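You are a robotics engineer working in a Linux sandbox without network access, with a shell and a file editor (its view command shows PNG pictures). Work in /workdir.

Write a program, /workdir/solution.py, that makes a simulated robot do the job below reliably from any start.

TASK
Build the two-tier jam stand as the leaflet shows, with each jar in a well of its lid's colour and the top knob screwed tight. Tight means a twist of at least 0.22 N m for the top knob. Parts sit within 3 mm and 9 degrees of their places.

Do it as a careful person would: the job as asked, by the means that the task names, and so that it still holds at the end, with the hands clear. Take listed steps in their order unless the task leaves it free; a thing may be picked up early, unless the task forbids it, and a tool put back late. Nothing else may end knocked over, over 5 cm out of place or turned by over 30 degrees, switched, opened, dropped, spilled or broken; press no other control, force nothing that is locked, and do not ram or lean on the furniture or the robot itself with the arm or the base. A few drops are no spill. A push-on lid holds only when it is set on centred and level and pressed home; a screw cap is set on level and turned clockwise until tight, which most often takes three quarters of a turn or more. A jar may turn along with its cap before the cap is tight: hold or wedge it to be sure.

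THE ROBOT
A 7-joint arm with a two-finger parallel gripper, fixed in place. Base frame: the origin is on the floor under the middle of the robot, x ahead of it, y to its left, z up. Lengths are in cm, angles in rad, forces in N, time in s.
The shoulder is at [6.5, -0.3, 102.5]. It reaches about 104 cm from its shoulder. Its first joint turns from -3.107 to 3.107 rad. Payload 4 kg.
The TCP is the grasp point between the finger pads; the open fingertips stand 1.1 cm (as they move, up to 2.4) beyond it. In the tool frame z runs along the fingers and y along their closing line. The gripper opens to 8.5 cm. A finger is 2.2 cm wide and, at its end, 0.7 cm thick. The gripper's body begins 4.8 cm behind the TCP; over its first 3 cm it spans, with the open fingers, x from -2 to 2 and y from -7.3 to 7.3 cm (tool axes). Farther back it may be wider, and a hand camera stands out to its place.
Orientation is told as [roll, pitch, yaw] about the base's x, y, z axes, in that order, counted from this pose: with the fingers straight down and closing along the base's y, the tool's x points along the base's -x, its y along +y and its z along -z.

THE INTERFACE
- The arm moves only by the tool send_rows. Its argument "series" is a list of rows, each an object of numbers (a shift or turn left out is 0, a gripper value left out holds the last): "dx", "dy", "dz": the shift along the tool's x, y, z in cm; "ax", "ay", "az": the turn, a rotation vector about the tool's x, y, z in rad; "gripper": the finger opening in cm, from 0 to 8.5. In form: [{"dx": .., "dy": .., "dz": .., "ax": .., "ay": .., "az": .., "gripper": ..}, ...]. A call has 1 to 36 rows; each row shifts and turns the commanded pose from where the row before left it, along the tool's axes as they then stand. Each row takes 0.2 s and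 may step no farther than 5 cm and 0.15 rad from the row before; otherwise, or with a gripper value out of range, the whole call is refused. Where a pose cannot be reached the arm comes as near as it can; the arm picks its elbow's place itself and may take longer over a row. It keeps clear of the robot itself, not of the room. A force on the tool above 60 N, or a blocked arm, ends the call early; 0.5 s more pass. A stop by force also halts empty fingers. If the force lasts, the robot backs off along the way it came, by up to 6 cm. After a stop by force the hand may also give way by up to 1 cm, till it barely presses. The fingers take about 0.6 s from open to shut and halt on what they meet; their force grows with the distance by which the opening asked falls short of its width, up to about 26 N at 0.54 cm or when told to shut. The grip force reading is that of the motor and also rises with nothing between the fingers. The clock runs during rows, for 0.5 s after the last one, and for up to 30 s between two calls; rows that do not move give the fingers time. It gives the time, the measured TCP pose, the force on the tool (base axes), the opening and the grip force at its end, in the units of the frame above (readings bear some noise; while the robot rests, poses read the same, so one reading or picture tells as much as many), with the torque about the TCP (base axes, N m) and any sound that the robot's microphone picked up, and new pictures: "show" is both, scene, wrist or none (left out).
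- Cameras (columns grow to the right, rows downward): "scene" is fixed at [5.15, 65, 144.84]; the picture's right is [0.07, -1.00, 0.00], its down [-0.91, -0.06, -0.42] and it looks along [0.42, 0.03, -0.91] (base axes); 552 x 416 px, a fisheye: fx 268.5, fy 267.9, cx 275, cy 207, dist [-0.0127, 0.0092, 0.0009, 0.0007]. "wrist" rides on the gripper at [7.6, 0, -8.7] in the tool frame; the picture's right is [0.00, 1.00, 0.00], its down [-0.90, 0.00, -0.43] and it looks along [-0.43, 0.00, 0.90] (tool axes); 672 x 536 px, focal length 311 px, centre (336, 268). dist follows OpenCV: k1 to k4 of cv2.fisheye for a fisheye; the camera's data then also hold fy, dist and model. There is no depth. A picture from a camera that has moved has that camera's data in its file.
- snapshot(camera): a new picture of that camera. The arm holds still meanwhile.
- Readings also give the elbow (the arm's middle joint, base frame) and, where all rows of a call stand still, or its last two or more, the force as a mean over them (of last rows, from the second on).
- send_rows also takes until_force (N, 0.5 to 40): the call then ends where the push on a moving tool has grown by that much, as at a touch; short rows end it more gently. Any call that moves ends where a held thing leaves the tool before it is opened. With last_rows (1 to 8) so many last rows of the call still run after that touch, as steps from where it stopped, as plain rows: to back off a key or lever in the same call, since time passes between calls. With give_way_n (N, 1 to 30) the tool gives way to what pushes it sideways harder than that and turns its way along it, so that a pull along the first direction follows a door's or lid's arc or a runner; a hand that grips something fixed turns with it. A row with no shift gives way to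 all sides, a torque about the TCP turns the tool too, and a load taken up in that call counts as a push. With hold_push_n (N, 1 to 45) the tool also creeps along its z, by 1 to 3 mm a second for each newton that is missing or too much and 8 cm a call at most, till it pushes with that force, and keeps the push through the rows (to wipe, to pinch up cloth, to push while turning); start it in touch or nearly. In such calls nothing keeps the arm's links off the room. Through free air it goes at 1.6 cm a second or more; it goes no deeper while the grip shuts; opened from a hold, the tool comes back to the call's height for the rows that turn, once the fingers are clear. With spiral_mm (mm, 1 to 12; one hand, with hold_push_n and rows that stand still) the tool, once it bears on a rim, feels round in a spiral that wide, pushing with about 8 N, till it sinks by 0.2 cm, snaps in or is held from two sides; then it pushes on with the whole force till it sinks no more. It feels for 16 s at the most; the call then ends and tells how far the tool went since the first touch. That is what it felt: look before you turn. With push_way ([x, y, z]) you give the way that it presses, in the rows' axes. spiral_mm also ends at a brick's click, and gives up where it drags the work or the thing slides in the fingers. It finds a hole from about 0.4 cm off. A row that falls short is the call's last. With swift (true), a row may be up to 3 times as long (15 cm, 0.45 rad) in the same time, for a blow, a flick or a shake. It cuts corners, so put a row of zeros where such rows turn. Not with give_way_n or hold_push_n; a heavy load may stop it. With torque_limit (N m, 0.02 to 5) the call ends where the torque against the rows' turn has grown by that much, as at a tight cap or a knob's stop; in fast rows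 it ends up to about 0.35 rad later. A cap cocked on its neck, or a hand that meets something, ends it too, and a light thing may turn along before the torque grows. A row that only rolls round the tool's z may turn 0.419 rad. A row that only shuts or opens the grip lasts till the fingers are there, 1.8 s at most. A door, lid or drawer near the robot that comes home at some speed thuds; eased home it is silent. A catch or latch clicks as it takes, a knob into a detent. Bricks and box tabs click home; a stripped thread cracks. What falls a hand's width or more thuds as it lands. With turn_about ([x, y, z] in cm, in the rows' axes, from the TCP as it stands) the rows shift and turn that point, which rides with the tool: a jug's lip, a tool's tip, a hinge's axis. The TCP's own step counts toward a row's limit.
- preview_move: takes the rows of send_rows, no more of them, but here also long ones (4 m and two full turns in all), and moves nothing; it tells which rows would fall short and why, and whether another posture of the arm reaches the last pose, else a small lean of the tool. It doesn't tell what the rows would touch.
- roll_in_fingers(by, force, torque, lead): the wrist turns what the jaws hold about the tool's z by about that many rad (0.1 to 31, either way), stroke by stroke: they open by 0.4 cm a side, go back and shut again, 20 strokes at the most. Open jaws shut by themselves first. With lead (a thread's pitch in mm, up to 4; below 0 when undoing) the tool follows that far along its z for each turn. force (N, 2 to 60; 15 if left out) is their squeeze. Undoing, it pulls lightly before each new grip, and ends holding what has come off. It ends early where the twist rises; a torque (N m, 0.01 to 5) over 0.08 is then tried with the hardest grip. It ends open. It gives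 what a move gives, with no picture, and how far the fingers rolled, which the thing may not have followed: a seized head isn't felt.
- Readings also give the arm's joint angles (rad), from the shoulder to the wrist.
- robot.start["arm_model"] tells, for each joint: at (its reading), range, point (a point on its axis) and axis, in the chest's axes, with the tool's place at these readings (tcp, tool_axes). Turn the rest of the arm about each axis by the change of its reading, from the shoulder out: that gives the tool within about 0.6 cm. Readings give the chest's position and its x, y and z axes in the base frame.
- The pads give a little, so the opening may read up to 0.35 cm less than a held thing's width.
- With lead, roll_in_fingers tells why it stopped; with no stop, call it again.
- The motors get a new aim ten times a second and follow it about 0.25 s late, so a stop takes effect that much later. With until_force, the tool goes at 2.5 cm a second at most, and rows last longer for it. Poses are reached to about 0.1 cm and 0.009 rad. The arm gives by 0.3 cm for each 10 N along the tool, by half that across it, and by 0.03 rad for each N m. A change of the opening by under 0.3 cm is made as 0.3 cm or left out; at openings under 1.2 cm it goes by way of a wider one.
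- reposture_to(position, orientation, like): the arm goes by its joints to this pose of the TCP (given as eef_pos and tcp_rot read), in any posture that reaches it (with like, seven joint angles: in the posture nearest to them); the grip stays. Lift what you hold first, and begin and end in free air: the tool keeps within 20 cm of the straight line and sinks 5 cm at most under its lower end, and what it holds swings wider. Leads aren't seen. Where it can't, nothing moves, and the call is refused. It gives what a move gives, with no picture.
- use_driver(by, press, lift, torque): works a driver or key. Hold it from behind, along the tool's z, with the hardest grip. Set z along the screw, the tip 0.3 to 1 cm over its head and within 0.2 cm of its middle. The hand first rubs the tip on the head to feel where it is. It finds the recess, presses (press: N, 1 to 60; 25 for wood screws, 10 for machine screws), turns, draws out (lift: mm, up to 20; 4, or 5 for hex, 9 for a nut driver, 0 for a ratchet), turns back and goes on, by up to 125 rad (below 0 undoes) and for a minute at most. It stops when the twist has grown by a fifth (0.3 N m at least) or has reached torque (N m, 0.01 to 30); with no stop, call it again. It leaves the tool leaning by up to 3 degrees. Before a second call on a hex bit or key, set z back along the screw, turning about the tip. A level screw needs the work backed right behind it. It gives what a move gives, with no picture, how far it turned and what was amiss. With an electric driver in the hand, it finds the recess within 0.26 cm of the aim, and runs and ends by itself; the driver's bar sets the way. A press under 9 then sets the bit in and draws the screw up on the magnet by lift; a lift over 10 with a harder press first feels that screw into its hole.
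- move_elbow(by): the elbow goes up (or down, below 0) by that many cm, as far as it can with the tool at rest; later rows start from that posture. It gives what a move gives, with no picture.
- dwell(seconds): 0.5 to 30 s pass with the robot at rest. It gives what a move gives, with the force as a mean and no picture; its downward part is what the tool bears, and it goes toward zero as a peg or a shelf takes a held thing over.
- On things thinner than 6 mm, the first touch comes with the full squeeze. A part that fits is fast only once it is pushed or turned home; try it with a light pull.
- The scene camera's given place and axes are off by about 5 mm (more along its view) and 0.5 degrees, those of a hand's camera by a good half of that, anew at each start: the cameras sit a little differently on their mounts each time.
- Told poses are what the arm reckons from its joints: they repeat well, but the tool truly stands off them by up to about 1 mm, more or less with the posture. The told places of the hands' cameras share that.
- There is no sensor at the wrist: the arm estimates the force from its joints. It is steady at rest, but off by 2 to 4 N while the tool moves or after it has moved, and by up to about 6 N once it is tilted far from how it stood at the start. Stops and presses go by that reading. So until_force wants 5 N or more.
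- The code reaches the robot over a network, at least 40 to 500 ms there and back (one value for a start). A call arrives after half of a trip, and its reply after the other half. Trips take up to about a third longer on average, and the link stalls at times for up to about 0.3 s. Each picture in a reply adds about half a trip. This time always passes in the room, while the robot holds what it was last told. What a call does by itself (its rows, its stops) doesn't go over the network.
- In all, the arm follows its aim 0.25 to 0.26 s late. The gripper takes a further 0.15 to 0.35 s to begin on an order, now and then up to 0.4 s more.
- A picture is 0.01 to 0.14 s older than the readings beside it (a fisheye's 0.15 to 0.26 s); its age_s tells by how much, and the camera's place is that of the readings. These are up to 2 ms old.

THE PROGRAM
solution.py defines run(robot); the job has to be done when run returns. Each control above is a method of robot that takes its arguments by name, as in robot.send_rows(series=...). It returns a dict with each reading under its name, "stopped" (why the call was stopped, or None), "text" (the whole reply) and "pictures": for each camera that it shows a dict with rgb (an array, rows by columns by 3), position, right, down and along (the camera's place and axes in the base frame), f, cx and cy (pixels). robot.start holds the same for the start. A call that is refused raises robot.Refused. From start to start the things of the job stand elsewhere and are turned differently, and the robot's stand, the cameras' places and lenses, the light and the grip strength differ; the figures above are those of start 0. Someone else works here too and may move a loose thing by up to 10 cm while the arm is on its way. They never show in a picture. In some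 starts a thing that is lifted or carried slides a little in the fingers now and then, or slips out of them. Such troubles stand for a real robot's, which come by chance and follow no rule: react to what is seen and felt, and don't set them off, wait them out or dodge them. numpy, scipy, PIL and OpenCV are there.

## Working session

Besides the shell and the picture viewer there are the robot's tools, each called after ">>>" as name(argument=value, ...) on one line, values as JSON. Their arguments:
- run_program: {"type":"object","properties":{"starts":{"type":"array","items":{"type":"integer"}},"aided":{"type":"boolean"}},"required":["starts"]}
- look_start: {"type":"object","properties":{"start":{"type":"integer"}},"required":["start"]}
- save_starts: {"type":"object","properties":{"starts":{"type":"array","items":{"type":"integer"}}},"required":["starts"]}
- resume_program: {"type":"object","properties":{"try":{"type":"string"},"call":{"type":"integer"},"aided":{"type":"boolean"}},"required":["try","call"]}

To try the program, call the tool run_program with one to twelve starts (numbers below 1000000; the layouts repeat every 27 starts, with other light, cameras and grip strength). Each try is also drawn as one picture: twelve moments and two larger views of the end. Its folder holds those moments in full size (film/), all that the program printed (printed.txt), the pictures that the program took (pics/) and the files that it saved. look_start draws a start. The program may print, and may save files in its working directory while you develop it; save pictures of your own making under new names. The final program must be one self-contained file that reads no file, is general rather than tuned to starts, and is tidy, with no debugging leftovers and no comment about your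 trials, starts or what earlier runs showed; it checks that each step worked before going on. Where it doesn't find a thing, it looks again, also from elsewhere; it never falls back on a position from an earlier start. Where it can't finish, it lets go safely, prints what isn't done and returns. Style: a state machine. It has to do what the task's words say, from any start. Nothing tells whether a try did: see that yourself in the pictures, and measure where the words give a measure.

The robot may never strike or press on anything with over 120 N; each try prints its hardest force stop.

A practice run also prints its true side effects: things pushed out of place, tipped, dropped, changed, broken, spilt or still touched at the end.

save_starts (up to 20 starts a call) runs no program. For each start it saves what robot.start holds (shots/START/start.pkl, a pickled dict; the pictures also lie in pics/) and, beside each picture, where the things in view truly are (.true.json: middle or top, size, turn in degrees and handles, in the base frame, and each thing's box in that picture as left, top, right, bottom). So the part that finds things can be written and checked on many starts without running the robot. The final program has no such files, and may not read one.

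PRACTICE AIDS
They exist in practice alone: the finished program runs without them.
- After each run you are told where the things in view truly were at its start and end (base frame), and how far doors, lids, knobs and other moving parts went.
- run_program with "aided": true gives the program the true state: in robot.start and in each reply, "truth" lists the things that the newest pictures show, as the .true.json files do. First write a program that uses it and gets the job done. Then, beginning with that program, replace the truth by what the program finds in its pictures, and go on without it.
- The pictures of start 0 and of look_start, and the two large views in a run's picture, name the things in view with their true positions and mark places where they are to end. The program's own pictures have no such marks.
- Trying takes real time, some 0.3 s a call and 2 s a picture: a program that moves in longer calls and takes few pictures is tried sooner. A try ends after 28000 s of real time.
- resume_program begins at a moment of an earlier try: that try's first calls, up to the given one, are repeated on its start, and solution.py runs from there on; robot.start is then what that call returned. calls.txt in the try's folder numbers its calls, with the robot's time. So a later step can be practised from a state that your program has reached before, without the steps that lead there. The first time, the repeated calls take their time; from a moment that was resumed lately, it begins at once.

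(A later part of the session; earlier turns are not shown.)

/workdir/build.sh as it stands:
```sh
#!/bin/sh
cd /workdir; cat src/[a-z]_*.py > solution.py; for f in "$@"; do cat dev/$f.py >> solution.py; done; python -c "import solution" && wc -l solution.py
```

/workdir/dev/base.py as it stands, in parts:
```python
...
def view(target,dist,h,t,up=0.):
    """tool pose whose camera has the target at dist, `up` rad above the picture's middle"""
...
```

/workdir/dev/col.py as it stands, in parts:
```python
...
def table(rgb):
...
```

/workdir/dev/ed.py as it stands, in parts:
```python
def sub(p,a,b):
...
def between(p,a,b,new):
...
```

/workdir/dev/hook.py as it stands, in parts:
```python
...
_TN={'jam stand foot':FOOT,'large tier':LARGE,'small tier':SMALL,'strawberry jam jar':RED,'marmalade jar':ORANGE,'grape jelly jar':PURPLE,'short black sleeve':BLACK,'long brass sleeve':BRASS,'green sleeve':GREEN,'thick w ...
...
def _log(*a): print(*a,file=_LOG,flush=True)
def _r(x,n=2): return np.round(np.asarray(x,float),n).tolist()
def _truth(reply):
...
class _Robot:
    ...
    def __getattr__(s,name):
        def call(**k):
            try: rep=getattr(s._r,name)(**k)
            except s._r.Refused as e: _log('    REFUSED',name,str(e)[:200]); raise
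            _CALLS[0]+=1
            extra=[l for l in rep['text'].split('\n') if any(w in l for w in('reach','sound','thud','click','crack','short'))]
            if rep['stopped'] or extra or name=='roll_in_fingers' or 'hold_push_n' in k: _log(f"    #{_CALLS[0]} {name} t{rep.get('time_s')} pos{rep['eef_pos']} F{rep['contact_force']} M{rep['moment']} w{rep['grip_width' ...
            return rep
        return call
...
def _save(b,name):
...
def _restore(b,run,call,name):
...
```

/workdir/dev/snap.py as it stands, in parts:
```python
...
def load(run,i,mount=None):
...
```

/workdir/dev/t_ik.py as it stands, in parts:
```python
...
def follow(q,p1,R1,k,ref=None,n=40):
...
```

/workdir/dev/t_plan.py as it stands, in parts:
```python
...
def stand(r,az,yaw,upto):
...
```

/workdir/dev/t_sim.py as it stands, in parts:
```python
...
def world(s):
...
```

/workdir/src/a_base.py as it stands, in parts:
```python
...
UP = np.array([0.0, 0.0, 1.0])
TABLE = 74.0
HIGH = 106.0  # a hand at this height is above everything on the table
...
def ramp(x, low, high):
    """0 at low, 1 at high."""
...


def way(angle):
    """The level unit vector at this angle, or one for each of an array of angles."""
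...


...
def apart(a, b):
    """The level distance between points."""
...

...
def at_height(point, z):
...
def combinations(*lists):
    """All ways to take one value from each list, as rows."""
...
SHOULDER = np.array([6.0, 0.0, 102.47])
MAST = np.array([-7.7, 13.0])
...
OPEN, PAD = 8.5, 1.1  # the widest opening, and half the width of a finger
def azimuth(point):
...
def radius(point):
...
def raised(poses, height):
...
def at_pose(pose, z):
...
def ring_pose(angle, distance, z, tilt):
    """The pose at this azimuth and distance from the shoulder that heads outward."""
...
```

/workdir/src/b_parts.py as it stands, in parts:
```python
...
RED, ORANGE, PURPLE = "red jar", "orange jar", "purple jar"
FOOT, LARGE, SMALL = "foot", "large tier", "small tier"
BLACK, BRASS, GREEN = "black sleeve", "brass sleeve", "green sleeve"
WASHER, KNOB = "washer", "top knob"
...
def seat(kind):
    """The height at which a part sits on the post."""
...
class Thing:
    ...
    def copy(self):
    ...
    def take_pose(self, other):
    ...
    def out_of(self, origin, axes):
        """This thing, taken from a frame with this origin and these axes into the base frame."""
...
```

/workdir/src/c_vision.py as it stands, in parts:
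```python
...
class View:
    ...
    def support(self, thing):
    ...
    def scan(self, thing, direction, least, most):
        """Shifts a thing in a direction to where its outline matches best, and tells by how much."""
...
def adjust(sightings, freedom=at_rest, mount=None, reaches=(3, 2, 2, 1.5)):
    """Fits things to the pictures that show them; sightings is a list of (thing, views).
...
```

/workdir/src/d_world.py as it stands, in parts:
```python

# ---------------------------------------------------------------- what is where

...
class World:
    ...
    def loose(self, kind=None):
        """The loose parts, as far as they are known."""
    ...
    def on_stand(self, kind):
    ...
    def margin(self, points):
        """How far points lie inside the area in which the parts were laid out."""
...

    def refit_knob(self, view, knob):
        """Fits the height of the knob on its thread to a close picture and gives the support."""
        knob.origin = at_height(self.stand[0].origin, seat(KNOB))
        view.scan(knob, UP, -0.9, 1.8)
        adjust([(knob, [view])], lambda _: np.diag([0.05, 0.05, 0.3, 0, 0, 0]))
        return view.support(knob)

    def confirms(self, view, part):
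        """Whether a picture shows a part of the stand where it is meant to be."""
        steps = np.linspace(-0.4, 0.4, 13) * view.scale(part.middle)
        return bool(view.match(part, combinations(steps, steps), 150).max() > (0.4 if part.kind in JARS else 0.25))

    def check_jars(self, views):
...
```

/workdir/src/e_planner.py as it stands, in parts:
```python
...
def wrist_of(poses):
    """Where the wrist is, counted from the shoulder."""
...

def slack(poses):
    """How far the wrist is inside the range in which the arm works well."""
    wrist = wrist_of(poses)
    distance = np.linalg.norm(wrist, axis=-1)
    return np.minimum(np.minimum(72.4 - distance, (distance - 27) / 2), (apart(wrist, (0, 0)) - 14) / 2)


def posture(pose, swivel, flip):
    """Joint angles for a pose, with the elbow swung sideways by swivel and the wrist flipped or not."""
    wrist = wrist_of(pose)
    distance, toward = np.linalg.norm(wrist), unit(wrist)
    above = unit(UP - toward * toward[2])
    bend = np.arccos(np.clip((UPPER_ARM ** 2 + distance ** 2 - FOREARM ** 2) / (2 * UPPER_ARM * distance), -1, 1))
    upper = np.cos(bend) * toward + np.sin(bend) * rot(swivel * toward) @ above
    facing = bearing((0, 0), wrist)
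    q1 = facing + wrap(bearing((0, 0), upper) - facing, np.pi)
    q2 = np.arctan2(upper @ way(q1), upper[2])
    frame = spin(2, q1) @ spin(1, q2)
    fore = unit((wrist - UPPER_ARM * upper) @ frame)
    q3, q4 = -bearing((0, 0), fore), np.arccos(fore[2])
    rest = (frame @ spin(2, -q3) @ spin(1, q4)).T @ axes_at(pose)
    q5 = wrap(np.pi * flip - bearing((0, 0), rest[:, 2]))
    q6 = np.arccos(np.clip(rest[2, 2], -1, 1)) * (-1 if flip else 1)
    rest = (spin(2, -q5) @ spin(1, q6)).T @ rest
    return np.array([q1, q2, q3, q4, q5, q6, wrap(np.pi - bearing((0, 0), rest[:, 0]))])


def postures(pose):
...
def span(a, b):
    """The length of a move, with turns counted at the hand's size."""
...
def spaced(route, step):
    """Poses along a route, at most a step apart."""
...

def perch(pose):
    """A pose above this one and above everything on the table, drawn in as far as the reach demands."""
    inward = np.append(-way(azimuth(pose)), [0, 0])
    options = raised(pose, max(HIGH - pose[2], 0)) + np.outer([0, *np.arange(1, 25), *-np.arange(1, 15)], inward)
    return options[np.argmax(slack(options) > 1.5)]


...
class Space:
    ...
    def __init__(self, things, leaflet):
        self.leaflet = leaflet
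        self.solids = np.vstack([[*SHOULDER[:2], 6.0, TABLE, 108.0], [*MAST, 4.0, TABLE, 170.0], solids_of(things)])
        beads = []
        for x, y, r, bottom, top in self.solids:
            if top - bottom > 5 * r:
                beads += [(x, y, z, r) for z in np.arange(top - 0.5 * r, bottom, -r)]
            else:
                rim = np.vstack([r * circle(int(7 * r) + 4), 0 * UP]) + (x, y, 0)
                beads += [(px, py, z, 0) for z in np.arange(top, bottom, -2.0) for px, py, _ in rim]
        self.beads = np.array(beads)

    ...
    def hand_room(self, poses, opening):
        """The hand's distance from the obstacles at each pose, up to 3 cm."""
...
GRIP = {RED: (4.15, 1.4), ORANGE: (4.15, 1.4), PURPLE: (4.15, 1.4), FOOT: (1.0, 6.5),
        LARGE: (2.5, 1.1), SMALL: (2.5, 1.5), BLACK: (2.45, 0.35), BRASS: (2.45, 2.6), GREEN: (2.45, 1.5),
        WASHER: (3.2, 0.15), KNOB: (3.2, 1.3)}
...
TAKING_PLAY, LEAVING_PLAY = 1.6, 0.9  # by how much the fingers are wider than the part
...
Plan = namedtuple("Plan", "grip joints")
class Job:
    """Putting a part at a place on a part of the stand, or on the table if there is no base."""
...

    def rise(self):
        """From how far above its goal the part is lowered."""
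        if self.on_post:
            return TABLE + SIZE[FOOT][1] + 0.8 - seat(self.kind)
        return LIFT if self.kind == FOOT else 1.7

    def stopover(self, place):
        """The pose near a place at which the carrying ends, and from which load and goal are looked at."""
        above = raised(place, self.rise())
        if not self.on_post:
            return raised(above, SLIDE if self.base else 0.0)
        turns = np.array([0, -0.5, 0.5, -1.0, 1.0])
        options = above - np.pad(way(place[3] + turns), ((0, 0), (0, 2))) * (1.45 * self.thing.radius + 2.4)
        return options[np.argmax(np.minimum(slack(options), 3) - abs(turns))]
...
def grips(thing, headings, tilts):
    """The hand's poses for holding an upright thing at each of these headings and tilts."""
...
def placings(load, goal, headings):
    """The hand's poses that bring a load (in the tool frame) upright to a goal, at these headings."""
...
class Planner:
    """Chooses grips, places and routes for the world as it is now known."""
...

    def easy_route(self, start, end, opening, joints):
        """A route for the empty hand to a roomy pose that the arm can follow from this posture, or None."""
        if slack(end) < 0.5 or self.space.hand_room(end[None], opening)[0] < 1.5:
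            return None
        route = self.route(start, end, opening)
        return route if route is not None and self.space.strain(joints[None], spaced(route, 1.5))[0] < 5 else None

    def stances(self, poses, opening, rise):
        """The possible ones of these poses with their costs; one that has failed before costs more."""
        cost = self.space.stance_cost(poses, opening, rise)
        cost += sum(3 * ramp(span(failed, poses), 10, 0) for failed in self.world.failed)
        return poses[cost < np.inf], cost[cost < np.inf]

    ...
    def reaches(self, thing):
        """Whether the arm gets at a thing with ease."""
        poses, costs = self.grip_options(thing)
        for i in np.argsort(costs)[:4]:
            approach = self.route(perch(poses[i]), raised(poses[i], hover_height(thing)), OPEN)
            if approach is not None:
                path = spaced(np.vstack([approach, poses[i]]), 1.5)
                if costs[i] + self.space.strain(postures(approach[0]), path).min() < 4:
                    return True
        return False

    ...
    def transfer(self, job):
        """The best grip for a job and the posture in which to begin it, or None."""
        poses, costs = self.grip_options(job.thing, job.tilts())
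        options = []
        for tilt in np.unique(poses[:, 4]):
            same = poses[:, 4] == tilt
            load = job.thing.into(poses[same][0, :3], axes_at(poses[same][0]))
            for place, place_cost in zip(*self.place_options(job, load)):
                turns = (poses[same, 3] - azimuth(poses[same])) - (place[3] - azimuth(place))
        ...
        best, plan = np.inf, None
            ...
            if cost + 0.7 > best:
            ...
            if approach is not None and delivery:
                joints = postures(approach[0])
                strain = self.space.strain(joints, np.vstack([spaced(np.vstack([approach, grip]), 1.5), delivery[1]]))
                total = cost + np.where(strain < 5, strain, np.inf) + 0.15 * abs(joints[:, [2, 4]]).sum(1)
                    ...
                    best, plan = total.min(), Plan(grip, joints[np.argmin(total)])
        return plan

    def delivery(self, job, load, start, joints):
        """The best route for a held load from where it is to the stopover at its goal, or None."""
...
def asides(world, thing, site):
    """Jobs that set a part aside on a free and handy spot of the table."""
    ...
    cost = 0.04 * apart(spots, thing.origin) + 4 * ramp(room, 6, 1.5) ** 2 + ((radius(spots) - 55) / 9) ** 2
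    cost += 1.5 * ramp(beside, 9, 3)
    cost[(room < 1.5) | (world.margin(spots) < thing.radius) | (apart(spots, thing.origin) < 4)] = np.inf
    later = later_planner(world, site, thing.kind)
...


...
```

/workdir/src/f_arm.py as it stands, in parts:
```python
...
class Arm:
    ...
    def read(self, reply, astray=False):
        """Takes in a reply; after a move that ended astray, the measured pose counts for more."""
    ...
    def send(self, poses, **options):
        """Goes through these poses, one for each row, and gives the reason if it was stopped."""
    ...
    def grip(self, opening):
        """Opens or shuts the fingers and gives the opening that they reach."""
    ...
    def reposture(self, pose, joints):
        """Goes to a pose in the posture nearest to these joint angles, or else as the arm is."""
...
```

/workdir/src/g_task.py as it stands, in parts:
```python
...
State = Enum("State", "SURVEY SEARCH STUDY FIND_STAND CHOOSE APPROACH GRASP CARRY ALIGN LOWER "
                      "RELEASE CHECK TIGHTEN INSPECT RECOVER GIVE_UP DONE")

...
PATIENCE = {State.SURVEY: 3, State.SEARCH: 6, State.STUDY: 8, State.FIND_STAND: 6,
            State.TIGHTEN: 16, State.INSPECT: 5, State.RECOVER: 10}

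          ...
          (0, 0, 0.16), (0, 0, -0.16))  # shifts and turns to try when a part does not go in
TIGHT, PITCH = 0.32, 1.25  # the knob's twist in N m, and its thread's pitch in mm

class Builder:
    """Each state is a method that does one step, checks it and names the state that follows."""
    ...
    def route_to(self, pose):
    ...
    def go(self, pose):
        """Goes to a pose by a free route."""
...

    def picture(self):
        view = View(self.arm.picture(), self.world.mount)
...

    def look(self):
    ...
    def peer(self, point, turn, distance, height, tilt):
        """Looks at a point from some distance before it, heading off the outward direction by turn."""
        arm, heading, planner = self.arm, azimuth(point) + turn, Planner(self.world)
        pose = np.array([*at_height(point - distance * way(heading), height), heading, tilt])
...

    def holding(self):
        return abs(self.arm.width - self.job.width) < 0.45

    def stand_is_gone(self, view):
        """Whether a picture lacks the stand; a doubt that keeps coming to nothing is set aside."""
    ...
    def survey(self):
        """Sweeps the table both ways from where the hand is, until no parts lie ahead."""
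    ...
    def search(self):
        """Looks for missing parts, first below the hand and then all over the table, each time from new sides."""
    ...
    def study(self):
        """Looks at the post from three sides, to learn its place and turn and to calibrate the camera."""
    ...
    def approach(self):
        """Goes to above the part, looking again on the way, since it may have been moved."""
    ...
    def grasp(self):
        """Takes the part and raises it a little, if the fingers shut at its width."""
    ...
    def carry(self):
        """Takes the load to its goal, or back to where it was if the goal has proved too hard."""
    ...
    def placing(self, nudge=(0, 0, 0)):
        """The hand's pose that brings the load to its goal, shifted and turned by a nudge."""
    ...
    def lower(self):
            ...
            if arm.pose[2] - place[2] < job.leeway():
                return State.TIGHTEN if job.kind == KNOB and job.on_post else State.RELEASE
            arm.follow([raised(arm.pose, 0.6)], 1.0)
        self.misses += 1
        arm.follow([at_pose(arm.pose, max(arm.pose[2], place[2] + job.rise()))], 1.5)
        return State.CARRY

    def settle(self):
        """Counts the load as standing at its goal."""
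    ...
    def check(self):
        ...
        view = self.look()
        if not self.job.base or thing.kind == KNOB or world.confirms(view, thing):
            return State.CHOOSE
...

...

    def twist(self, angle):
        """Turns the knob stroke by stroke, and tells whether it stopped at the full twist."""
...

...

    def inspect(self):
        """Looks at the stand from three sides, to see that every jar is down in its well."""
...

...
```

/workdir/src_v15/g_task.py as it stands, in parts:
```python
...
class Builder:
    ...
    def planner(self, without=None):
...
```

>>> resume_program(try="016_start5", call=479, aided=true)

```text
start 5: the program ran to its end; ended at 1370 s after 11 calls; force stops 0; side effects: none; picture: runs/021_start5/film.png
truly, at the start (base frame, cm): jam stand foot middle [51.0, 30.5, 84.3], turned -54.0 degrees; large tier middle [38.9, 54.7, 75.4], turned -45.0 degrees; small tier middle [81.8, 16.0, 75.4], turned -46.0 degrees; strawberry jam jar middle [65.3, -8.1, 76.1], turned -60.0 degrees; marmalade jar middle [59.9, -13.9, 76.1], turned 147.0 degrees; strawberry jam jar middle [74.4, -1.3, 76.1], turned 30.0 degrees; marmalade jar middle [45.0, 8.4, 76.1], turned 124.0 degrees; strawberry jam jar middle [30.5, 20.5, 76.1], turned -103.0 degrees; marmalade jar middle [54.6, 12.3, 76.1], turned 64.0 degrees; strawberry jam jar middle [49.1, 0.0, 76.1], turned 31.0 degrees; marmalade jar middle [74.2, 26.5, 76.1], turned 26.0 degrees; grape jelly jar middle [59.6, 19.9, 76.1], turned 89.0 degrees; grape jelly jar middle [85.1, 1.3, 76.1], turned -75.0 degrees; grape jelly jar middle [69.9, -19.8, 76.1], turned 39.0 degrees; grape jelly jar middle [63.8, 37.1, 76.1], turned 104.0 degrees; short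 black sleeve middle [20.8, 44.4, 75.0], turned 120.0 degrees
truly, at the end (base frame, cm): large tier middle [51.0, 30.5, 79.4], turned -54.0 degrees; small tier middle [51.0, 30.5, 87.4], turned -50.0 degrees; strawberry jam jar middle [44.0, 25.5, 80.8], turned -49.0 degrees; marmalade jar middle [42.4, 31.9, 80.8], turned -157.0 degrees; strawberry jam jar middle [45.9, 37.5, 80.8], turned 77.0 degrees; marmalade jar middle [52.3, 39.2, 80.8], turned 168.0 degrees; strawberry jam jar middle [58.0, 35.6, 80.8], turned -117.0 degrees; marmalade jar middle [49.8, 21.9, 80.8], turned 31.0 degrees; grape jelly jar middle [54.1, 26.7, 88.8], turned 68.0 degrees; grape jelly jar middle [47.8, 34.4, 88.8], turned -37.0 degrees; grape jelly jar middle [47.1, 27.4, 88.8], turned 90.0 degrees; grape jelly jar middle [54.7, 33.7, 88.8], turned 106.0 degrees; green sleeve middle [51.0, 30.6, 90.5], turned 63.0 degrees; thick washer middle [51.0, 30.6, 92.6], turned -32.0 degrees; top knob middle [51.0, 30.5, 94.8], turned -66.0 degrees; jam stand leaflet middle [72.7, 52.2, 87.3], turned -51.0 degrees
centred 1292.7 [51.0, 30.58, 96.97] [0.005, 0.002, -0.55] [-1.0, -0.3, 0.4] [0.06, -0.09, 0.18] 4.96 [0.27, 0.7, -0.63, 1.23, 0.4, 1.33, 1.71] ]
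roll 1303.3 [50.96, 30.56, 96.89] [0.004, 0.0, 1.735] [-0.5, 0.7, -0.3] [-0.19, 0.06, 0.1] 4.91 [0.77, 0.62, 0.32, 1.25, -0.2, 1.3, -1.86] fingers rolled: 3.997|strokes: 2
centred 1314.8 [50.95, 30.51, 96.88] [0.0, -0.004, -0.546] [0.0, 0.6, -0.6] [-0.11, 0.06, 0.0] 4.91 [0.27, 0.7, -0.63, 1.23, 0.4, 1.33, 1.71] ]
roll 1325.3 [50.96, 30.59, 96.83] [0.0, 0.0, 1.74] [-0.2, -0.1, -0.3] [0.07, 0.01, 0.16] 5.0 [0.77, 0.62, 0.32, 1.26, -0.2, 1.29, -1.85] fingers rolled: 3.997|strokes: 2
centred 1336.8 [51.04, 30.53, 96.94] [0.0, 0.002, -0.552] [0.5, -1.3, -0.4] [0.13, 0.18, 0.11] 5.0 [0.27, 0.7, -0.63, 1.23, 0.39, 1.34, 1.71] ]
roll 1353.8 [50.99, 30.54, 96.95] [-0.002, 0.005, -1.642] [-0.7, 0.4, -0.4] [0.02, -0.11, 0.11] 5.03 [0.4, 0.65, -0.36, 1.24, 0.22, 1.3, 0.75] fingers rolled: 1.658|strokes: 3|stopped: the twist at the wrist rose to the torque asked for
centred 1357.6 [50.98, 30.51, 96.94] [0.0, 0.0, -0.547] [-1.0, -0.2, -0.6] [-0.02, -0.06, 0.17] 5.03 [0.27, 0.7, -0.62, 1.23, 0.39, 1.33, 1.72] ]
roll 1370.1 [51.02, 30.53, 96.94] [0.0, 0.0, -0.552] [-0.6, 0.9, -0.2] [-0.21, 0.02, 0.11] 5.03 [0.28, 0.7, -0.62, 1.23, 0.39, 1.34, 1.71] fingers rolled: 0.0|strokes: 2|stopped: the twist at the wrist rose to the torque asked for
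```

```bash
cd /workdir && cat > dev/exp.py <<'E'

def run(robot):
    b=_B[0]=Builder(_Robot(robot)); _restore(b,'016_start5',479,'tighten'); arm=b.arm
    def st(n): r=arm.reply; print(n,r['time_s'],r['tcp_rot'][2],r['moment'],r['text'][r['text'].find('fingers rolled'):][:70].replace('\n','|'),end=' ')
    k=b.world.on_stand(KNOB); P=grips(k, [azimuth(k.origin)+2.0], [0.0])[0]
    def tr():
        arm.follow([raised(arm.pose,9),raised(P,9)+[0,-12,0,0,0]]); rep=b.robot.send_rows(series=[{}],show='both'); print([(t['name'][:5],t['centre'][2],t['yaw']) for t in _truth(rep) if 'knob' in t['name'] or 'tier' in t['name'] or 'wash' in t['name']]); arm.follow([raised(P,9)])
    for tq in (0.1,0.1,0.1,0.1,0.16,0.24,0.32,0.32,0.42,0.55):
        arm.follow([P])
        arm.read(b.robot.roll_in_fingers(by=4.0 if tq<0.35 else 1.0, lead=PITCH, torque=tq, force=25),True); st(tq)
        if arm.reply['stopped'] or tq>.1: tr()
        else: print()
E
./build.sh hook exp
```

```text
2206 solution.py
```

>>> resume_program(try="016_start5", call=479, aided=true)

```text
start 5: the program ran to its end; ended at 1511 s after 47 calls; force stops 0; side effects: none; picture: runs/022_start5/film.png
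truly, at the start (base frame, cm): jam stand foot middle [51.0, 30.5, 84.3], turned -54.0 degrees; large tier middle [38.9, 54.7, 75.4], turned -45.0 degrees; small tier middle [81.8, 16.0, 75.4], turned -46.0 degrees; strawberry jam jar middle [65.3, -8.1, 76.1], turned -60.0 degrees; marmalade jar middle [59.9, -13.9, 76.1], turned 147.0 degrees; strawberry jam jar middle [74.4, -1.3, 76.1], turned 30.0 degrees; marmalade jar middle [45.0, 8.4, 76.1], turned 124.0 degrees; strawberry jam jar middle [30.5, 20.5, 76.1], turned -103.0 degrees; marmalade jar middle [54.6, 12.3, 76.1], turned 64.0 degrees; strawberry jam jar middle [49.1, 0.0, 76.1], turned 31.0 degrees; marmalade jar middle [74.2, 26.5, 76.1], turned 26.0 degrees; grape jelly jar middle [59.6, 19.9, 76.1], turned 89.0 degrees; grape jelly jar middle [85.1, 1.3, 76.1], turned -75.0 degrees; grape jelly jar middle [69.9, -19.8, 76.1], turned 39.0 degrees; grape jelly jar middle [63.8, 37.1, 76.1], turned 104.0 degrees; short black sleeve middle [20.8, 44.4, 75.0], turned 120.0 degrees
truly, at the end (base frame, cm): large tier middle [51.0, 30.5, 79.4], turned -54.0 degrees; small tier middle [51.0, 30.5, 87.4], turned -50.0 degrees; strawberry jam jar middle [44.0, 25.5, 80.8], turned -49.0 degrees; marmalade jar middle [42.4, 31.9, 80.8], turned -157.0 degrees; strawberry jam jar middle [45.9, 37.5, 80.8], turned 77.0 degrees; marmalade jar middle [52.3, 39.2, 80.8], turned 168.0 degrees; strawberry jam jar middle [58.0, 35.6, 80.8], turned -117.0 degrees; marmalade jar middle [59.7, 29.2, 80.8], turned 106.0 degrees; marmalade jar middle [49.8, 21.9, 80.8], turned 31.0 degrees; grape jelly jar middle [54.1, 26.7, 88.8], turned 68.0 degrees; grape jelly jar middle [47.8, 34.4, 88.8], turned -37.0 degrees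; grape jelly jar middle [47.1, 27.4, 88.8], turned 90.0 degrees; grape jelly jar middle [54.7, 33.7, 88.8], turned 106.0 degrees; green sleeve middle [51.0, 30.6, 90.5], turned 63.0 degrees; thick washer middle [51.0, 30.6, 92.6], turned -32.0 degrees; top knob middle [51.0, 30.5, 94.8], turned -72.0 degrees
0.1 1303.3 1.735 [-0.19, 0.06, 0.1] fingers rolled: 3.997|strokes: 2 
0.1 1325.3 1.74 [0.07, 0.01, 0.16] fingers rolled: 3.997|strokes: 2 
0.1 1352.5 -2.087 [-0.07, -0.06, 0.04] fingers rolled: 1.239|strokes: 3|stopped: the twist at the wrist rose  [('large', 79.4, -54.0), ('small', 87.4, -50.0), ('thick', 92.6, -32.0)]
0.1 1376.1 -0.607 [-0.17, -0.06, 0.14] fingers rolled: 0.035|strokes: 2|stopped: the twist at the wrist rose  [('large', 79.4, -54.0), ('small', 87.4, -50.0), ('thick', 92.6, -32.0)]
0.16 1397.7 -0.625 [-0.24, 0.21, 0.02] fingers rolled: 0.035|strokes: 2|stopped: the twist at the wrist rose  [('large', 79.4, -54.0), ('small', 87.4, -50.0), ('thick', 92.6, -32.0)]
0.24 1419.1 -0.731 [-0.16, -0.04, 0.07] fingers rolled: 0.035|strokes: 2|stopped: the twist at the wrist rose  [('large', 79.4, -54.0), ('small', 87.4, -50.0), ('thick', 92.6, -32.0)]
0.32 1440.8 -0.712 [-0.18, 0.0, 0.01] fingers rolled: 0.035|strokes: 2|stopped: the twist at the wrist rose  [('large', 79.4, -54.0), ('small', 87.4, -50.0), ('thick', 92.6, -32.0)]
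0.32 1461.9 -0.56 [-0.13, -0.06, -0.06] fingers rolled: 0.017|strokes: 2|stopped: the twist at the wrist rose  [('large', 79.4, -54.0), ('small', 87.4, -50.0), ('thick', 92.6, -32.0)]
0.42 1482.9 -0.684 [-0.15, -0.02, 0.09] fingers rolled: 0.017|strokes: 2|stopped: the twist at the wrist rose  [('large', 79.4, -54.0), ('small', 87.4, -50.0), ('thick', 92.6, -32.0)]
0.55 1503.9 -0.672 [-0.2, 0.02, 0.04] fingers rolled: 0.017|strokes: 2|stopped: the twist at the wrist rose  [('large', 79.4, -54.0), ('small', 87.4, -50.0), ('thick', 92.6, -32.0)]
```

```bash
cd /workdir && for d in runs/01[456]_start*; do grep -H -B4 -A1 "left the tool" $d/log.txt | grep -v "width\|gripped" | cut -c1-210; done; grep -h "ODD" runs/01[56]*/log.txt | cut -c1-150 | awk '!s[$4$5$6$7]++' | head
```

```text
runs/014_start0/log.txt-  pic 32
runs/014_start0/log.txt-    load n/a sup 0.86 cov 0.56
runs/014_start0/log.txt-  pic 33
runs/014_start0/log.txt-    load n/a sup 0.86 cov 0.56
runs/014_start0/log.txt:    #103 send_rows t266.4 pos[45.65, 46.95, 97.36] F[0.7, 1.3, 3.8] M[-0.48, 0.32, 0.1] w0.0 stopped in row 4: the held thing left the tool; the commanded pose is now the measured one []
runs/014_start0/log.txt-RECOVER #103 t266.4 pose[45.65, 46.95, 97.36, 0.87, 0.35]
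runs/015_start3/log.txt-GRASP #143 t424.7 pose[37.25, 16.2, 83.22, 0.48, -0.0]
runs/015_start3/log.txt-CARRY #148 t435.4 pose[37.18, 16.22, 78.61, 0.48, -0.0]
runs/015_start3/log.txt:    #149 send_rows t437.8 pos[37.32, 17.07, 84.63] F[0.0, 0.3, -0.7] M[0.08, -0.22, -0.03] w1.11 stopped in row 8: the held thing left the tool; the commanded pose is now the measured on
runs/015_start3/log.txt-RECOVER #149 t437.8 pose[37.32, 17.07, 84.63, 0.49, -0.0]
runs/016_start3/log.txt-    #764 send_rows t1856.1 pos[32.98, 56.01, 98.15] F[-0.3, 1.2, 0.1] M[-0.12, -0.06, 0.08] w3.37 stopped in row 7: the force on the tool changed by as much as was asked; the commanded p
runs/016_start3/log.txt-    #767 send_rows t1863.2 pos[32.97, 56.01, 98.15] F[-0.3, 1.0, -0.3] M[-0.01, -0.05, -0.05] w3.37 stopped in row 7: the force on the tool changed by as much as was asked; the commanded
runs/016_start3/log.txt-    lowered n/a above goal 2.36 [0.2, 1.8, -2.7]
runs/016_start3/log.txt-CARRY #769 t1865.7 pose[32.97, 56.0, 98.97, 0.43, -0.01]
runs/016_start3/log.txt:    #770 send_rows t1869.1 pos[29.51, 36.43, 99.06] F[-0.5, 2.5, -0.8] M[-0.33, -0.16, -0.01] w2.29 stopped in row 14: the held thing left the tool; the commanded pose is now the measure
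runs/016_start3/log.txt-    truth of load n/a load at [29.4, 36.3, 95.5]
runs/016_start4/log.txt-GRASP #135 t358.5 pose[49.15, 26.76, 83.35, 0.29, 0.15]
runs/016_start4/log.txt-CARRY #140 t367.4 pose[49.16, 26.72, 78.78, 0.29, 0.15]
runs/016_start4/log.txt:    #141 send_rows t369.0 pos[49.17, 26.72, 84.1] F[-0.4, -1.7, -1.4] M[0.26, -0.15, -0.04] w0.0 stopped in row 5: the held thing left the tool; the commanded pose is now the measured on
runs/016_start4/log.txt-    truth of load err[0.58, -0.34, 6.26] tilt 0/0.0 load at [49.3, 26.8, 80.3]
--
runs/016_start4/log.txt-GRASP #478 t1141.9 pose[26.25, 38.41, 83.31, 1.09, 0.0]
runs/016_start4/log.txt-CARRY #483 t1151.2 pose[26.29, 38.49, 78.62, 1.09, 0.0]
runs/016_start4/log.txt:    #484 send_rows t1152.8 pos[26.29, 38.53, 85.15] F[0.2, -0.7, -2.9] M[0.26, -0.09, -0.13] w0.0 stopped in row 6: the held thing left the tool; the commanded pose is now the measured o
runs/016_start4/log.txt-    truth of load n/a load at [26.3, 38.5, 81.5]
```

```bash
cd /workdir && cp -r src src_v16 && python - <<'E'
exec(open('/workdir/dev/ed.py').read())
P='src/e_planner.py'; T='src/g_task.py'
between(P,'def slack(poses)','def posture(','''def slack(poses):
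    """How far the wrist is inside the range in which the arm works well."""
    wrist = wrist_of(poses)
    distance = np.linalg.norm(wrist, axis=-1)
    inner = np.minimum(distance - 27, np.minimum(apart(wrist, (0, 0)), apart(wrist + SHOULDER, MAST)) - 14)
    return np.minimum(72.4 - distance, inner / 2)


''')
between(P,'def perch(pose)','# ------','''def in_reach(pose):
    """This pose, drawn in or pushed out as far as the reach demands."""
    inward = np.append(-way(azimuth(pose)), [0, 0])
    options = pose + np.outer([0, *np.arange(1, 35), *-np.arange(1, 15)], inward)
    return options[np.argmax(slack(options) > 1.5)]


def perch(pose):
    """A pose in reach that is above this one and above everything on the table."""
    return in_reach(raised(pose, max(HIGH - pose[2], 0)))


''')
sub(P,'[*MAST, 4.0, TABLE','[*MAST, 4.5, TABLE')
between(P,'    def easy_route','    def stances','''    def best_posture(self, path):
        """The posture in which to begin a path, and its cost."""
        joints = postures(path[0])
        strain = self.space.strain(joints, path)
        cost = np.where(strain < 5, strain, 50) + 0.15 * abs(joints[:, [2, 4]]).sum(1)
        return joints[np.argmin(cost)], cost.min()

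    def easy_route(self, start, end, opening, joints):
        """A short route for the empty hand that the arm can follow from this posture, or None."""
        route = self.route(start, end, opening) if span(start, end) < 45 else None
        return route if route is not None and self.space.strain(joints[None], spaced(route, 1.5))[0] < 4 else None

    def vantage(self, point, turn, distance, height, tilt):
        """A pose for looking at a point, as asked or else one that is easier to reach; None if there is none."""
        for steep, share in combinations((1, 0.5), (1, 0.6, 0.3, 0)):
            heading = azimuth(point) + share * turn
            pose = in_reach(np.array([*at_height(point - distance * way(heading), height), heading, steep * tilt]))
            if slack(pose) > 0 and self.space.hand_room(pose[None], OPEN)[0] > 1.5:
                route = self.route(perch(pose), pose, OPEN)
                if route is not None and self.best_posture(spaced(route, 1.5))[1] < 4:
                    return pose
        return self.vantage(point, turn, distance, height + 7, tilt) if height < HIGH else None

''')
sub(P,'''                if costs[i] + self.space.strain(postures(approach[0]), path).min() < 4:''','''                if costs[i] + self.best_posture(path)[1] < 4.2:''')
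between(P,'                joints = postures(approach[0])\n','        return plan','''                joints, strain = self.best_posture(np.vstack([spaced(np.vstack([approach, grip]), 1.5), delivery[1]]))
                if strain < 50 and cost + strain < best:
                    best, plan = cost + strain, Plan(grip, joints)
''')
sub(P,'''    cost += 1.5 * ramp(beside, 9, 3)
    cost[(room < 1.5) | (world.margin(spots) < thing.radius) | (apart''','''    inside = world.margin(spots) - thing.radius
    cost += 1.5 * ramp(beside, 9, 3) + 2 * ramp(inside, 8, 0)
    cost[(room < 1.5) | (inside < 0) | (apart''')
sub(T,'"RELEASE CHECK TIGHTEN','"RELEASE CHECK THREAD TIGHTEN')
sub(T,'State.TIGHTEN: 16, ','')
sub(T,'TIGHT, PITCH = 0.32, 1.25','TIGHT, PITCH = 0.4, 1.25')
sub(T,'''in mm
''','''in mm
SWEEP = 4.0  # the angle by which the wrist turns the knob at a time
''')
between(T,'    def rise(self)','    def picture','''    def rise(self):
        """Goes up until the hand is above everything."""
        start, end = self.arm.pose, perch(self.arm.pose)
        if start[2] < HIGH - 0.5 or slack(start) < 0:
            route = self.route_to(end)
            self.arm.follow([at_pose(start, end[2]), end] if route is None else route)

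    def swing(self, pose, joints=None):
        """Goes to a pose above everything, in this posture or the best one."""
        self.rise()
        self.arm.reposture(pose, Planner(self.world).best_posture(pose[None])[0] if joints is None else joints)

''')
between(T,'        arm, heading, planner = self.arm','    def holding','''        arm, planner = self.arm, Planner(self.world)
        pose = planner.vantage(point, turn, distance, height, tilt)
        if pose is not None:
            route = planner.easy_route(arm.pose, pose, arm.width, arm.joints)
            if route is None:
                self.swing(perch(pose))
                self.go(pose)
            else:
                arm.follow(route)
        return self.look()

''')
sub(T,'return State.TIGHTEN if job.kind == KNOB and job.on_post else State.RELEASE','return State.THREAD if job.kind == KNOB and job.on_post else State.RELEASE')
sub(T,'''        self.misses += 1
        arm.follow([at_pose(arm.pose, max(arm.pose[2], place[2] + job.rise()))], 1.5)
        return State.CARRY
''','''        return self.missed()

    def missed(self):
        """Takes the load back up for another attempt."""
        arm = self.arm
        self.misses += 1
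        arm.follow([at_pose(arm.pose, max(arm.pose[2], self.placing()[2] + self.job.rise()))], 1.5)
        return State.CARRY
''')
between(T,'    def twist(self','    def inspect','''    def thread(self):
        """Turns the knob onto its thread, and lets go only if it then stands a light pull."""
        arm = self.arm
        knob = self.load.out_of(arm.point, arm.axes)
        arm.send(raised(placings(self.load, knob, arm.pose[3] - np.linspace(0, 0.9, 9)), -0.1), torque_limit=TIGHT)
        down = arm.pose
        arm.send(raised(down, np.linspace(0.1, 0.8, 8)), until_force=7)
        if self.holding() and arm.pose[2] > down[2] + 0.45:
            return self.missed()
        self.settle()
        return State.TIGHTEN

    def twist(self, angle):
        """Turns the knob, and tells whether it stopped at the full twist."""
        reply = self.robot.roll_in_fingers(by=angle, lead=PITCH * np.sign(angle), torque=TIGHT, force=25)
        self.arm.read(reply, True)
        return "twist" in (reply["stopped"] or "")

    def tighten(self):
        """Screws the knob down by one sweep; it is tight once it sits on the washer and stands the twist."""
        world, arm = self.world, self.arm
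        knob = world.on_stand(KNOB)
        pose = grips(knob, [azimuth(knob.origin) + SWEEP / 2], [0.0])[0]
        arm.grip(GRIP[KNOB][0] + TAKING_PLAY + 0.2)
        if np.linalg.norm(arm.point - pose[:3]) > 1.0:
            self.swing(perch(pose))
            if self.stand_is_gone(self.picture()):
                return State.FIND_STAND
            self.go(raised(pose, 2.5))
            if world.refit_knob(self.picture(), knob) < 0.25:
                self.job = Job(knob, knob.origin, world.stand[0])
                return State.CHECK
        arm.follow([pose])
        resists = self.twist(SWEEP)
        seen = world.refit_knob(self.picture(), knob) > 0.25
        seated = seen and knob.origin[2] < seat(KNOB) + 0.35
        self.twists = self.twists + 1 if resists and seated else 0
        if not seen:
            arm.follow([raised(arm.pose, 3.5)], 2.0)
        elif resists and not seated:
            self.twist(-1.0)
        return State.CHOOSE

''')
sub(T,"if not self.job.base or thing.kind == KNOB or world.confirms(view, thing):","if not self.job.base or world.confirms(view, thing):")
between('src/d_world.py','    def refit_knob','    def confirms','''    def refit_knob(self, view, knob):
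        """Fits the height of the knob on its thread to a close picture and gives the support."""
        before = knob.copy()
        knob.origin = at_height(self.stand[0].origin, seat(KNOB))
        view.scan(knob, UP, -0.3, 1.2)
        adjust([(knob, [view])], lambda _: np.diag([0.05, 0.05, 0.3, 0, 0, 0]))
        knob.score = view.support(knob)
        if knob.score < 0.25:
            knob.take_pose(before)
        return knob.score

''')
sub('dev/hook.py',"or name=='roll_in_fingers' or 'hold_push_n' in k: _log","or name=='roll_in_fingers': _log")
sub('dev/hook.py',"rep['text'][rep['text'].find('chest axes')+60:][:400].replace('\\n',' | ') if name=='roll_in_fingers' or 'hold_push_n' in k","rep['text'][rep['text'].find('fingers rolled'):][:34].replace('\\n',' | ') if name=='roll_in_fingers'")
E
cat > dev/exp.py <<'E'

def run(robot):
    b=_B[0]=Builder(_Robot(robot)); arm,w=b.arm,b.world
    def truth():
        rep=b.robot.send_rows(series=[{}],show='both'); _log('  TRUTH',[(_TN[t['name']],t['centre'],t.get('tilt'),t['yaw']) for t in _truth(rep) if (t.get('tilt') or 0)>6]); _SNAP[-1]['all']=_truth(rep)
    try:
        b.survey(); w.stand=w.loose(FOOT); b.study()
        for kind in (KNOB,BRASS,GREEN,BLACK,RED,ORANGE,PURPLE,WASHER):
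          try:
            C=sorted(w.loose(kind),key=lambda t:abs(radius(t.origin)-55)); b.plan=None
            for t in C:
                w.handled[t]=0
                for job in islice(asides(w,t,w.stand[0].origin),3):
                    job.tilts=lambda:(0.0,0.15,0.3,0.45); b.job=job; b.plan=Planner(w,t).transfer(job); del job.tilts
                    if b.plan: break
                if b.plan: break
            if not b.plan or b.approach() is not State.GRASP or b.grasp() is not State.CARRY: continue
            b.carry(); p=arm.pose; q=raised(p,1.5); q[4]=p[4]+0.8 if p[4]<0.2 else p[4]-0.8
            arm.follow([raised(p,1.5),q]); at=b.load.out_of(arm.point,arm.axes).middle; _log('DROP',kind,_r(at))
            b.load=w.held=None; arm.grip(OPEN); b.robot.dwell(seconds=3); arm.follow([raised(q,6)])
            for turn,d,h,t in((0,6,100,.6),(-.9,6,88,.6),(.9,8,88,.75),(0.3,0,84,.15)):
                b.peer(at_height(at,TABLE),turn,d,h,t)
            b.swing(ring_pose(-0.4,40,108,0.3)); truth()
          except Halted as e: _log('HALT',e); b.load=w.held=None; arm.grip(OPEN); b.rise()
        b.visits[State.SEARCH]=1; b.search(); b.swing(ring_pose(-0.4,40,108,0.3)); truth()
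    finally:
        [_pk.dump(_SNAP[i:i+20],open(f'snaps{i//20:03}.pkl','wb')) for i in range(0,len(_SNAP),20)]; _save(b,'choose'); _pk.dump(_SAVED,open('states.pkl','wb')); print(_CALLS)
E
./build.sh hook exp && timeout 550 python dev/t_sim.py 10 2 4
```

```text
2260 solution.py
10 foot r 46 missing {}
   *top(r57 h0.0 t0.30 0s) *pur(r42 h-0.5 t0.15 0s) bla(r53 h-0.8 t0.93 1s) lar(r75 h1.0 t0.93 1s) red(r51 h-0.8 t0.00 0s) ora(r37 h-0.3 t0.00 0s) ora(r44 h0.8 t0.00 0s) red(r63 h0.0 t0.30 0s) red(r44 h0.0 t0.30 0s) ora(r51 h0.0 t0.15 0s) ora(r77 h-0.3 t0.30 3s) red(r63 h0.5 t0.15 0s) bra(r59 h-0.3 t0.60 1s) sma(r67 h0.1 t0.60 0s) pur(r50 h0.8 t0.00 0s) pur(r58 h0.3 t0.00 0s) pur(r42 h0.5 t0.15 0s) pur(r48 h0.0 t0.15 0s) gre(r58 h0.0 t0.00 0s) was(r65 h0.0 t0.30 0s) top(r52 h0.0 t0.00 0s) 11
2 foot r 66 missing {}
   *pur(r49 h0.5 t0.00 0s) *red(r51 h-0.3 t0.30 0s) *foo(r66 h-0.2 t0.93 1s) bla(r63 h-0.8 t0.93 1s) lar(r89 h0.7 t1.05 1s) red(r65 h0.0 t0.15 0s) ora(r43 h-0.5 t0.30 0s) ora(r47 h0.0 t0.00 0s) red(r35 h0.0 t0.00 0s) red(r34 h0.0 t0.00 0s) ora(r43 h-0.0 t0.15 0s) ora(r65 h0.0 t0.30 0s) red(r46 h0.3 t0.00 0s) bra(r53 h-0.0 t0.60 0s) sma(r58 h-0.3 t0.60 0s) pur(r45 h0.0 t0.15 0s) pur(r53 h0.3 t0.15 0s) pur(r43 h0.3 t0.00 0s) pur(r52 h0.0 t0.30 0s) gre(r56 h-0.5 t0.75 1s) was(r57 h0.0 t0.30 0s) top(r33 h0.0 t0.00 0s) 7
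4 foot r 67 missing {}
   *red(r54 h-0.0 t0.15 0s) *foo(r67 h-0.1 t0.93 1s) bla(r54 h-0.8 t0.93 1s) lar(r70 h-0.8 t0.93 1s) red(r63 h-1.1 t0.15 0s) ora(r51 h-0.3 t0.00 0s) ora(r41 h0.0 t0.00 0s) red(r55 h0.0 t0.45 0s) red(r53 h0.0 t0.30 0s) ora(r67 h0.0 t0.30 0s) ora(r77 h0.3 t0.45 1s) red(r54 h0.3 t0.00 0s) bra(r43 h1.1 t0.60 1s) sma(r68 h0.3 t0.60 0s) pur(r47 h-0.0 t0.30 0s) pur(r47 h0.3 t0.00 0s) pur(r74 h0.5 t0.30 0s) pur(r53 h-0.0 t0.30 0s) gre(r49 h0.3 t0.45 0s) was(r72 h0.0 t0.30 0s) top(r43 h0.3 t0.00 0s) 8
```

>>> run_program(starts=[2,0], aided=true)

```text
start 2: the program crashed; ended at 222 s after 82 calls; force stops 0; side effects: none; picture: runs/023_start2/film.png
truly, at the start (base frame, cm): jam stand foot middle [64.9, 28.3, 84.3], turned 14.0 degrees; large tier middle [64.4, 65.9, 75.4], turned 89.0 degrees; small tier middle [63.9, 3.4, 75.4], turned -106.0 degrees; strawberry jam jar middle [38.5, -9.2, 76.1], turned 71.0 degrees; marmalade jar middle [69.4, -11.0, 76.1], turned 52.0 degrees; strawberry jam jar middle [48.3, 27.7, 76.1], turned -1.0 degrees; marmalade jar middle [48.9, 4.1, 76.1], turned 81.0 degrees; strawberry jam jar middle [44.9, -23.7, 76.1], turned 135.0 degrees; marmalade jar middle [43.1, 21.1, 76.1], turned 37.0 degrees; strawberry jam jar middle [41.0, 3.1, 76.1], turned -24.0 degrees; marmalade jar middle [40.8, 31.7, 76.1], turned -15.0 degrees; grape jelly jar middle [50.2, 21.3, 76.1], turned 175.0 degrees; grape jelly jar middle [47.9, -9.4, 76.1], turned -159.0 degrees; grape jelly jar middle [49.6, 11.7, 76.1], turned -172.0 degrees; grape jelly jar middle [52.8, -21.8, 76.1], turned -131.0 degrees; short black sleeve middle [46.7, 48.2, 75.0], turned -150.0 degrees
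truly, at the end (base frame, cm): jam stand foot middle [64.9, 28.3, 84.3], turned 14.0 degrees; large tier middle [64.4, 65.9, 75.4], turned 89.0 degrees; small tier middle [63.9, 3.4, 75.4], turned -106.0 degrees; strawberry jam jar middle [38.5, -9.2, 76.1], turned 71.0 degrees; marmalade jar middle [69.4, -11.0, 76.1], turned 52.0 degrees; strawberry jam jar middle [48.3, 27.7, 76.1], turned -1.0 degrees; marmalade jar middle [48.9, 4.1, 76.1], turned 81.0 degrees; strawberry jam jar middle [44.9, -23.7, 76.1], turned 135.0 degrees; marmalade jar middle [43.1, 21.1, 76.1], turned 37.0 degrees; strawberry jam jar middle [41.0, 3.1, 76.1], turned -24.0 degrees; marmalade jar middle [40.8, 31.7, 76.1], turned -15.0 degrees; grape jelly jar middle [50.2, 21.3, 76.1], turned 175.0 degrees; grape jelly jar middle [43.7, -8.8, 76.1], turned 167.0 degrees; grape jelly jar middle [49.6, 11.7, 76.1], turned -172.0 degrees; grape jelly jar middle [52.8, -21.8, 76.1], turned -131.0 degrees; short black sleeve middle [46.7, 48.2, 75.0], turned -150.0 degrees
[82]
Traceback (most recent call last):
  File "solution.py", line 2253, in run
    b.load=w.held=None; arm.grip(OPEN); b.robot.dwell(seconds=3); arm.follow([raised(q,6)])
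                                                                  ~~~~~~~~~~^^^^^^^^^^^^^^^
  File "solution.py", line 1654, in follow
    raise Halted(stop)
<run_path>.Halted: a pose was out of reach

During handling of the above exception, another exception occurred:

Traceback (most recent call last):
  File "solution.py", line 2257, in run
    except Halted as e: _log('HALT',e); b.load=w.held=None; arm.grip(OPEN); b.rise()
                                                                            ~~~~~~^^
  File "solution.py", line 1755, in rise
    self.arm.follow([at_pose(start, end[2]), end] if route is None else route)
    ~~~~~~~~~~~~~~~^^^^^^^^^^^^^^^^^^^^^^^^^^^^^^^^^^^^^^^^^^^^^^^^^^^^^^^^^^^
  File "solution.py", line 1654, in follow
    raise Halted(stop)
<run_path>.Halted: a pose was out of reach

start 0: the program crashed; ended at 132 s after 57 calls; force stops 0; side effects: none; picture: runs/023_start0/film.png
truly, at the start (base frame, cm): jam stand foot middle [50.6, 45.5, 84.3], turned -46.0 degrees; large tier middle [34.6, 66.5, 75.4], turned -164.0 degrees; small tier middle [72.1, 40.8, 75.4], turned 41.0 degrees; strawberry jam jar middle [60.4, 10.1, 76.1], turned 100.0 degrees; marmalade jar middle [66.9, 3.2, 76.1], turned 111.0 degrees; strawberry jam jar middle [63.7, 29.5, 76.1], turned -18.0 degrees; marmalade jar middle [54.2, 14.5, 76.1], turned -13.0 degrees; strawberry jam jar middle [64.6, 55.0, 76.1], turned 44.0 degrees; marmalade jar middle [70.6, 23.4, 76.1], turned -33.0 degrees; strawberry jam jar middle [46.7, 30.5, 76.1], turned -21.0 degrees; marmalade jar middle [76.5, 16.7, 76.1], turned 21.0 degrees; grape jelly jar middle [50.8, 22.2, 76.1], turned -25.0 degrees; grape jelly jar middle [69.9, 12.8, 76.1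], turned -69.0 degrees; grape jelly jar middle [77.2, 2.8, 76.1], turned -3.0 degrees; grape jelly jar middle [82.2, 29.6, 76.1], turned 81.0 degrees; short black sleeve middle [8.5, 58.0, 75.0], turned -19.0 degrees
truly, at the end (base frame, cm): jam stand foot middle [50.6, 45.5, 84.3], turned -46.0 degrees; large tier middle [34.6, 66.6, 75.4], turned -164.0 degrees; small tier middle [72.1, 40.8, 75.4], turned 41.0 degrees; strawberry jam jar middle [60.4, 10.1, 76.1], turned 100.0 degrees; marmalade jar middle [54.2, 14.5, 76.1], turned -13.0 degrees; strawberry jam jar middle [46.7, 30.5, 76.1], turned -21.0 degrees; grape jelly jar middle [50.8, 22.2, 76.1], turned -25.0 degrees; short black sleeve middle [8.5, 58.0, 75.0], turned -19.0 degrees; long brass sleeve middle [38.5, 43.0, 76.6], turned 45.0 degrees; green sleeve middle [12.6, 79.1, 75.7], turned -18.0 degrees; thick washer middle [6.1, 66.4, 74.4], turned -5.0 degrees; top knob middle [25.6, 58.1, 75.7], turned 174.0 degrees
[55]
Traceback (most recent call last):
  File "solution.py", line 2255, in run
    b.peer(at_height(at,TABLE),turn,d,h,t)
    ~~~~~~^^^^^^^^^^^^^^^^^^^^^^^^^^^^^^^^
  File "solution.py", line 1781, in peer
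    self.swing(perch(pose))
    ~~~~~~~~~~^^^^^^^^^^^^^
  File "solution.py", line 1759, in swing
    self.rise()
    ~~~~~~~~~^^
  File "solution.py", line 1755, in rise
    self.arm.follow([at_pose(start, end[2]), end] if route is None else route)
    ~~~~~~~~~~~~~~~^^^^^^^^^^^^^^^^^^^^^^^^^^^^^^^^^^^^^^^^^^^^^^^^^^^^^^^^^^^
  File "solution.py", line 1654, in follow
    raise Halted(stop)
<run_path>.Halted: a pose was out of reach

During handling of the above exception, another exception occurred:

Traceback (most recent call last):
  File "solution.py", line 2257, in run
    except Halted as e: _log('HALT',e); b.load=w.held=None; arm.grip(OPEN); b.rise()
                                                                            ~~~~~~^^
  File "solution.py", line 1755, in rise
    self.arm.follow([at_pose(start, end[2]), end] if route is None else route)
    ~~~~~~~~~~~~~~~^^^^^^^^^^^^^^^^^^^^^^^^^^^^^^^^^^^^^^^^^^^^^^^^^^^^^^^^^^^
  File "solution.py", line 1654, in follow
    raise Halted(stop)
<run_path>.Halted: a pose was out of reach
```

```bash
cd /workdir && grep -h -A12 "DROP" runs/023_start0/log.txt runs/023_start2/log.txt | cut -c1-330
```

```text
DROP top knob [25.41, 48.53, 79.29]
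    #53 send_rows t129.5 pos[25.84, 49.6, 95.49] F[1.8, 0.0, 1.4] M[0.05, 0.4, 0.0] w8.48 q[1.2, 1.1, 0.1, 0.5, -0.0, 2.1, 0.0] None ['out of reach, approached as far as the arm can: row 5 (row 5: joint 6 at its end (1 is at the shoulder); short by 0.4 cm and 0.017 rad)'] 
HALT a pose was out of reach
    #55 send_rows t131.5 pos[25.94, 49.69, 96.36] F[0.2, 1.8, 2.1] M[-0.14, 0.16, -0.04] w8.48 q[1.2, 1.0, 0.1, 0.5, -0.1, 2.0, 0.0] None ['out of reach, approached as far as the arm can: row 2 (row 2: joint 6 at its end (1 is at the shoulder); short by 1.4 cm and 0.017 rad)'] 
--
DROP top knob [59.25, -10.23, 79.55]
  pic 19
  pic 20
  pic 21
  pic 22
  TRUTH []
APPROACH #65 t182.8 pose[42.85, -15.57, 108.01, -0.4, 0.3] q[-0.3, 0.0, 0.1, 1.8, -0.0, 1.0, 0.0]
  pic 23
    stand True foot sup 0.77 cov 1.00 err[-0.04, -0.04, 0.0] tilt 0/0.0 dyaw 2.5
  pic 24
    stand None foot sup 0.38 cov 0.10 err[-0.04, -0.04, 0.0] tilt 0/0.0 dyaw 2.5
    thing n/a score 0.55
GRASP #70 t195.3 pose[42.94, 37.63, 83.78, 0.79, 0.3] q[0.8, 0.6, -0.0, 1.9, 0.0, 0.4, -0.0]
--
DROP brass sleeve [46.62, 40.59, 80.3]
    #80 send_rows t216.7 pos[47.4, 41.37, 84.22] F[1.9, 0.2, 0.5] M[0.09, 0.06, -0.06] w8.53 q[0.8, 1.3, 0.0, 0.2, -0.0, 2.0, 0.0] None ['out of reach, approached as far as the arm can: row 2 (row 2: joint 6 at its end (1 is at the shoulder); short by 1.1 cm and 0.017 rad)'] 
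HALT a pose was out of reach
    #82 send_rows t221.5 pos[42.46, 36.42, 101.09] F[1.8, -0.5, 0.6] M[0.07, 0.24, -0.22] w8.53 q[0.7, 0.9, -0.2, 0.6, 0.1, 2.0, -0.1] None ['out of reach, approached as far as the arm can: row 15 (row 15: joint 6 at its end (1 is at the shoulder); short by 1.2 cm and 0.017 rad)'] 
```

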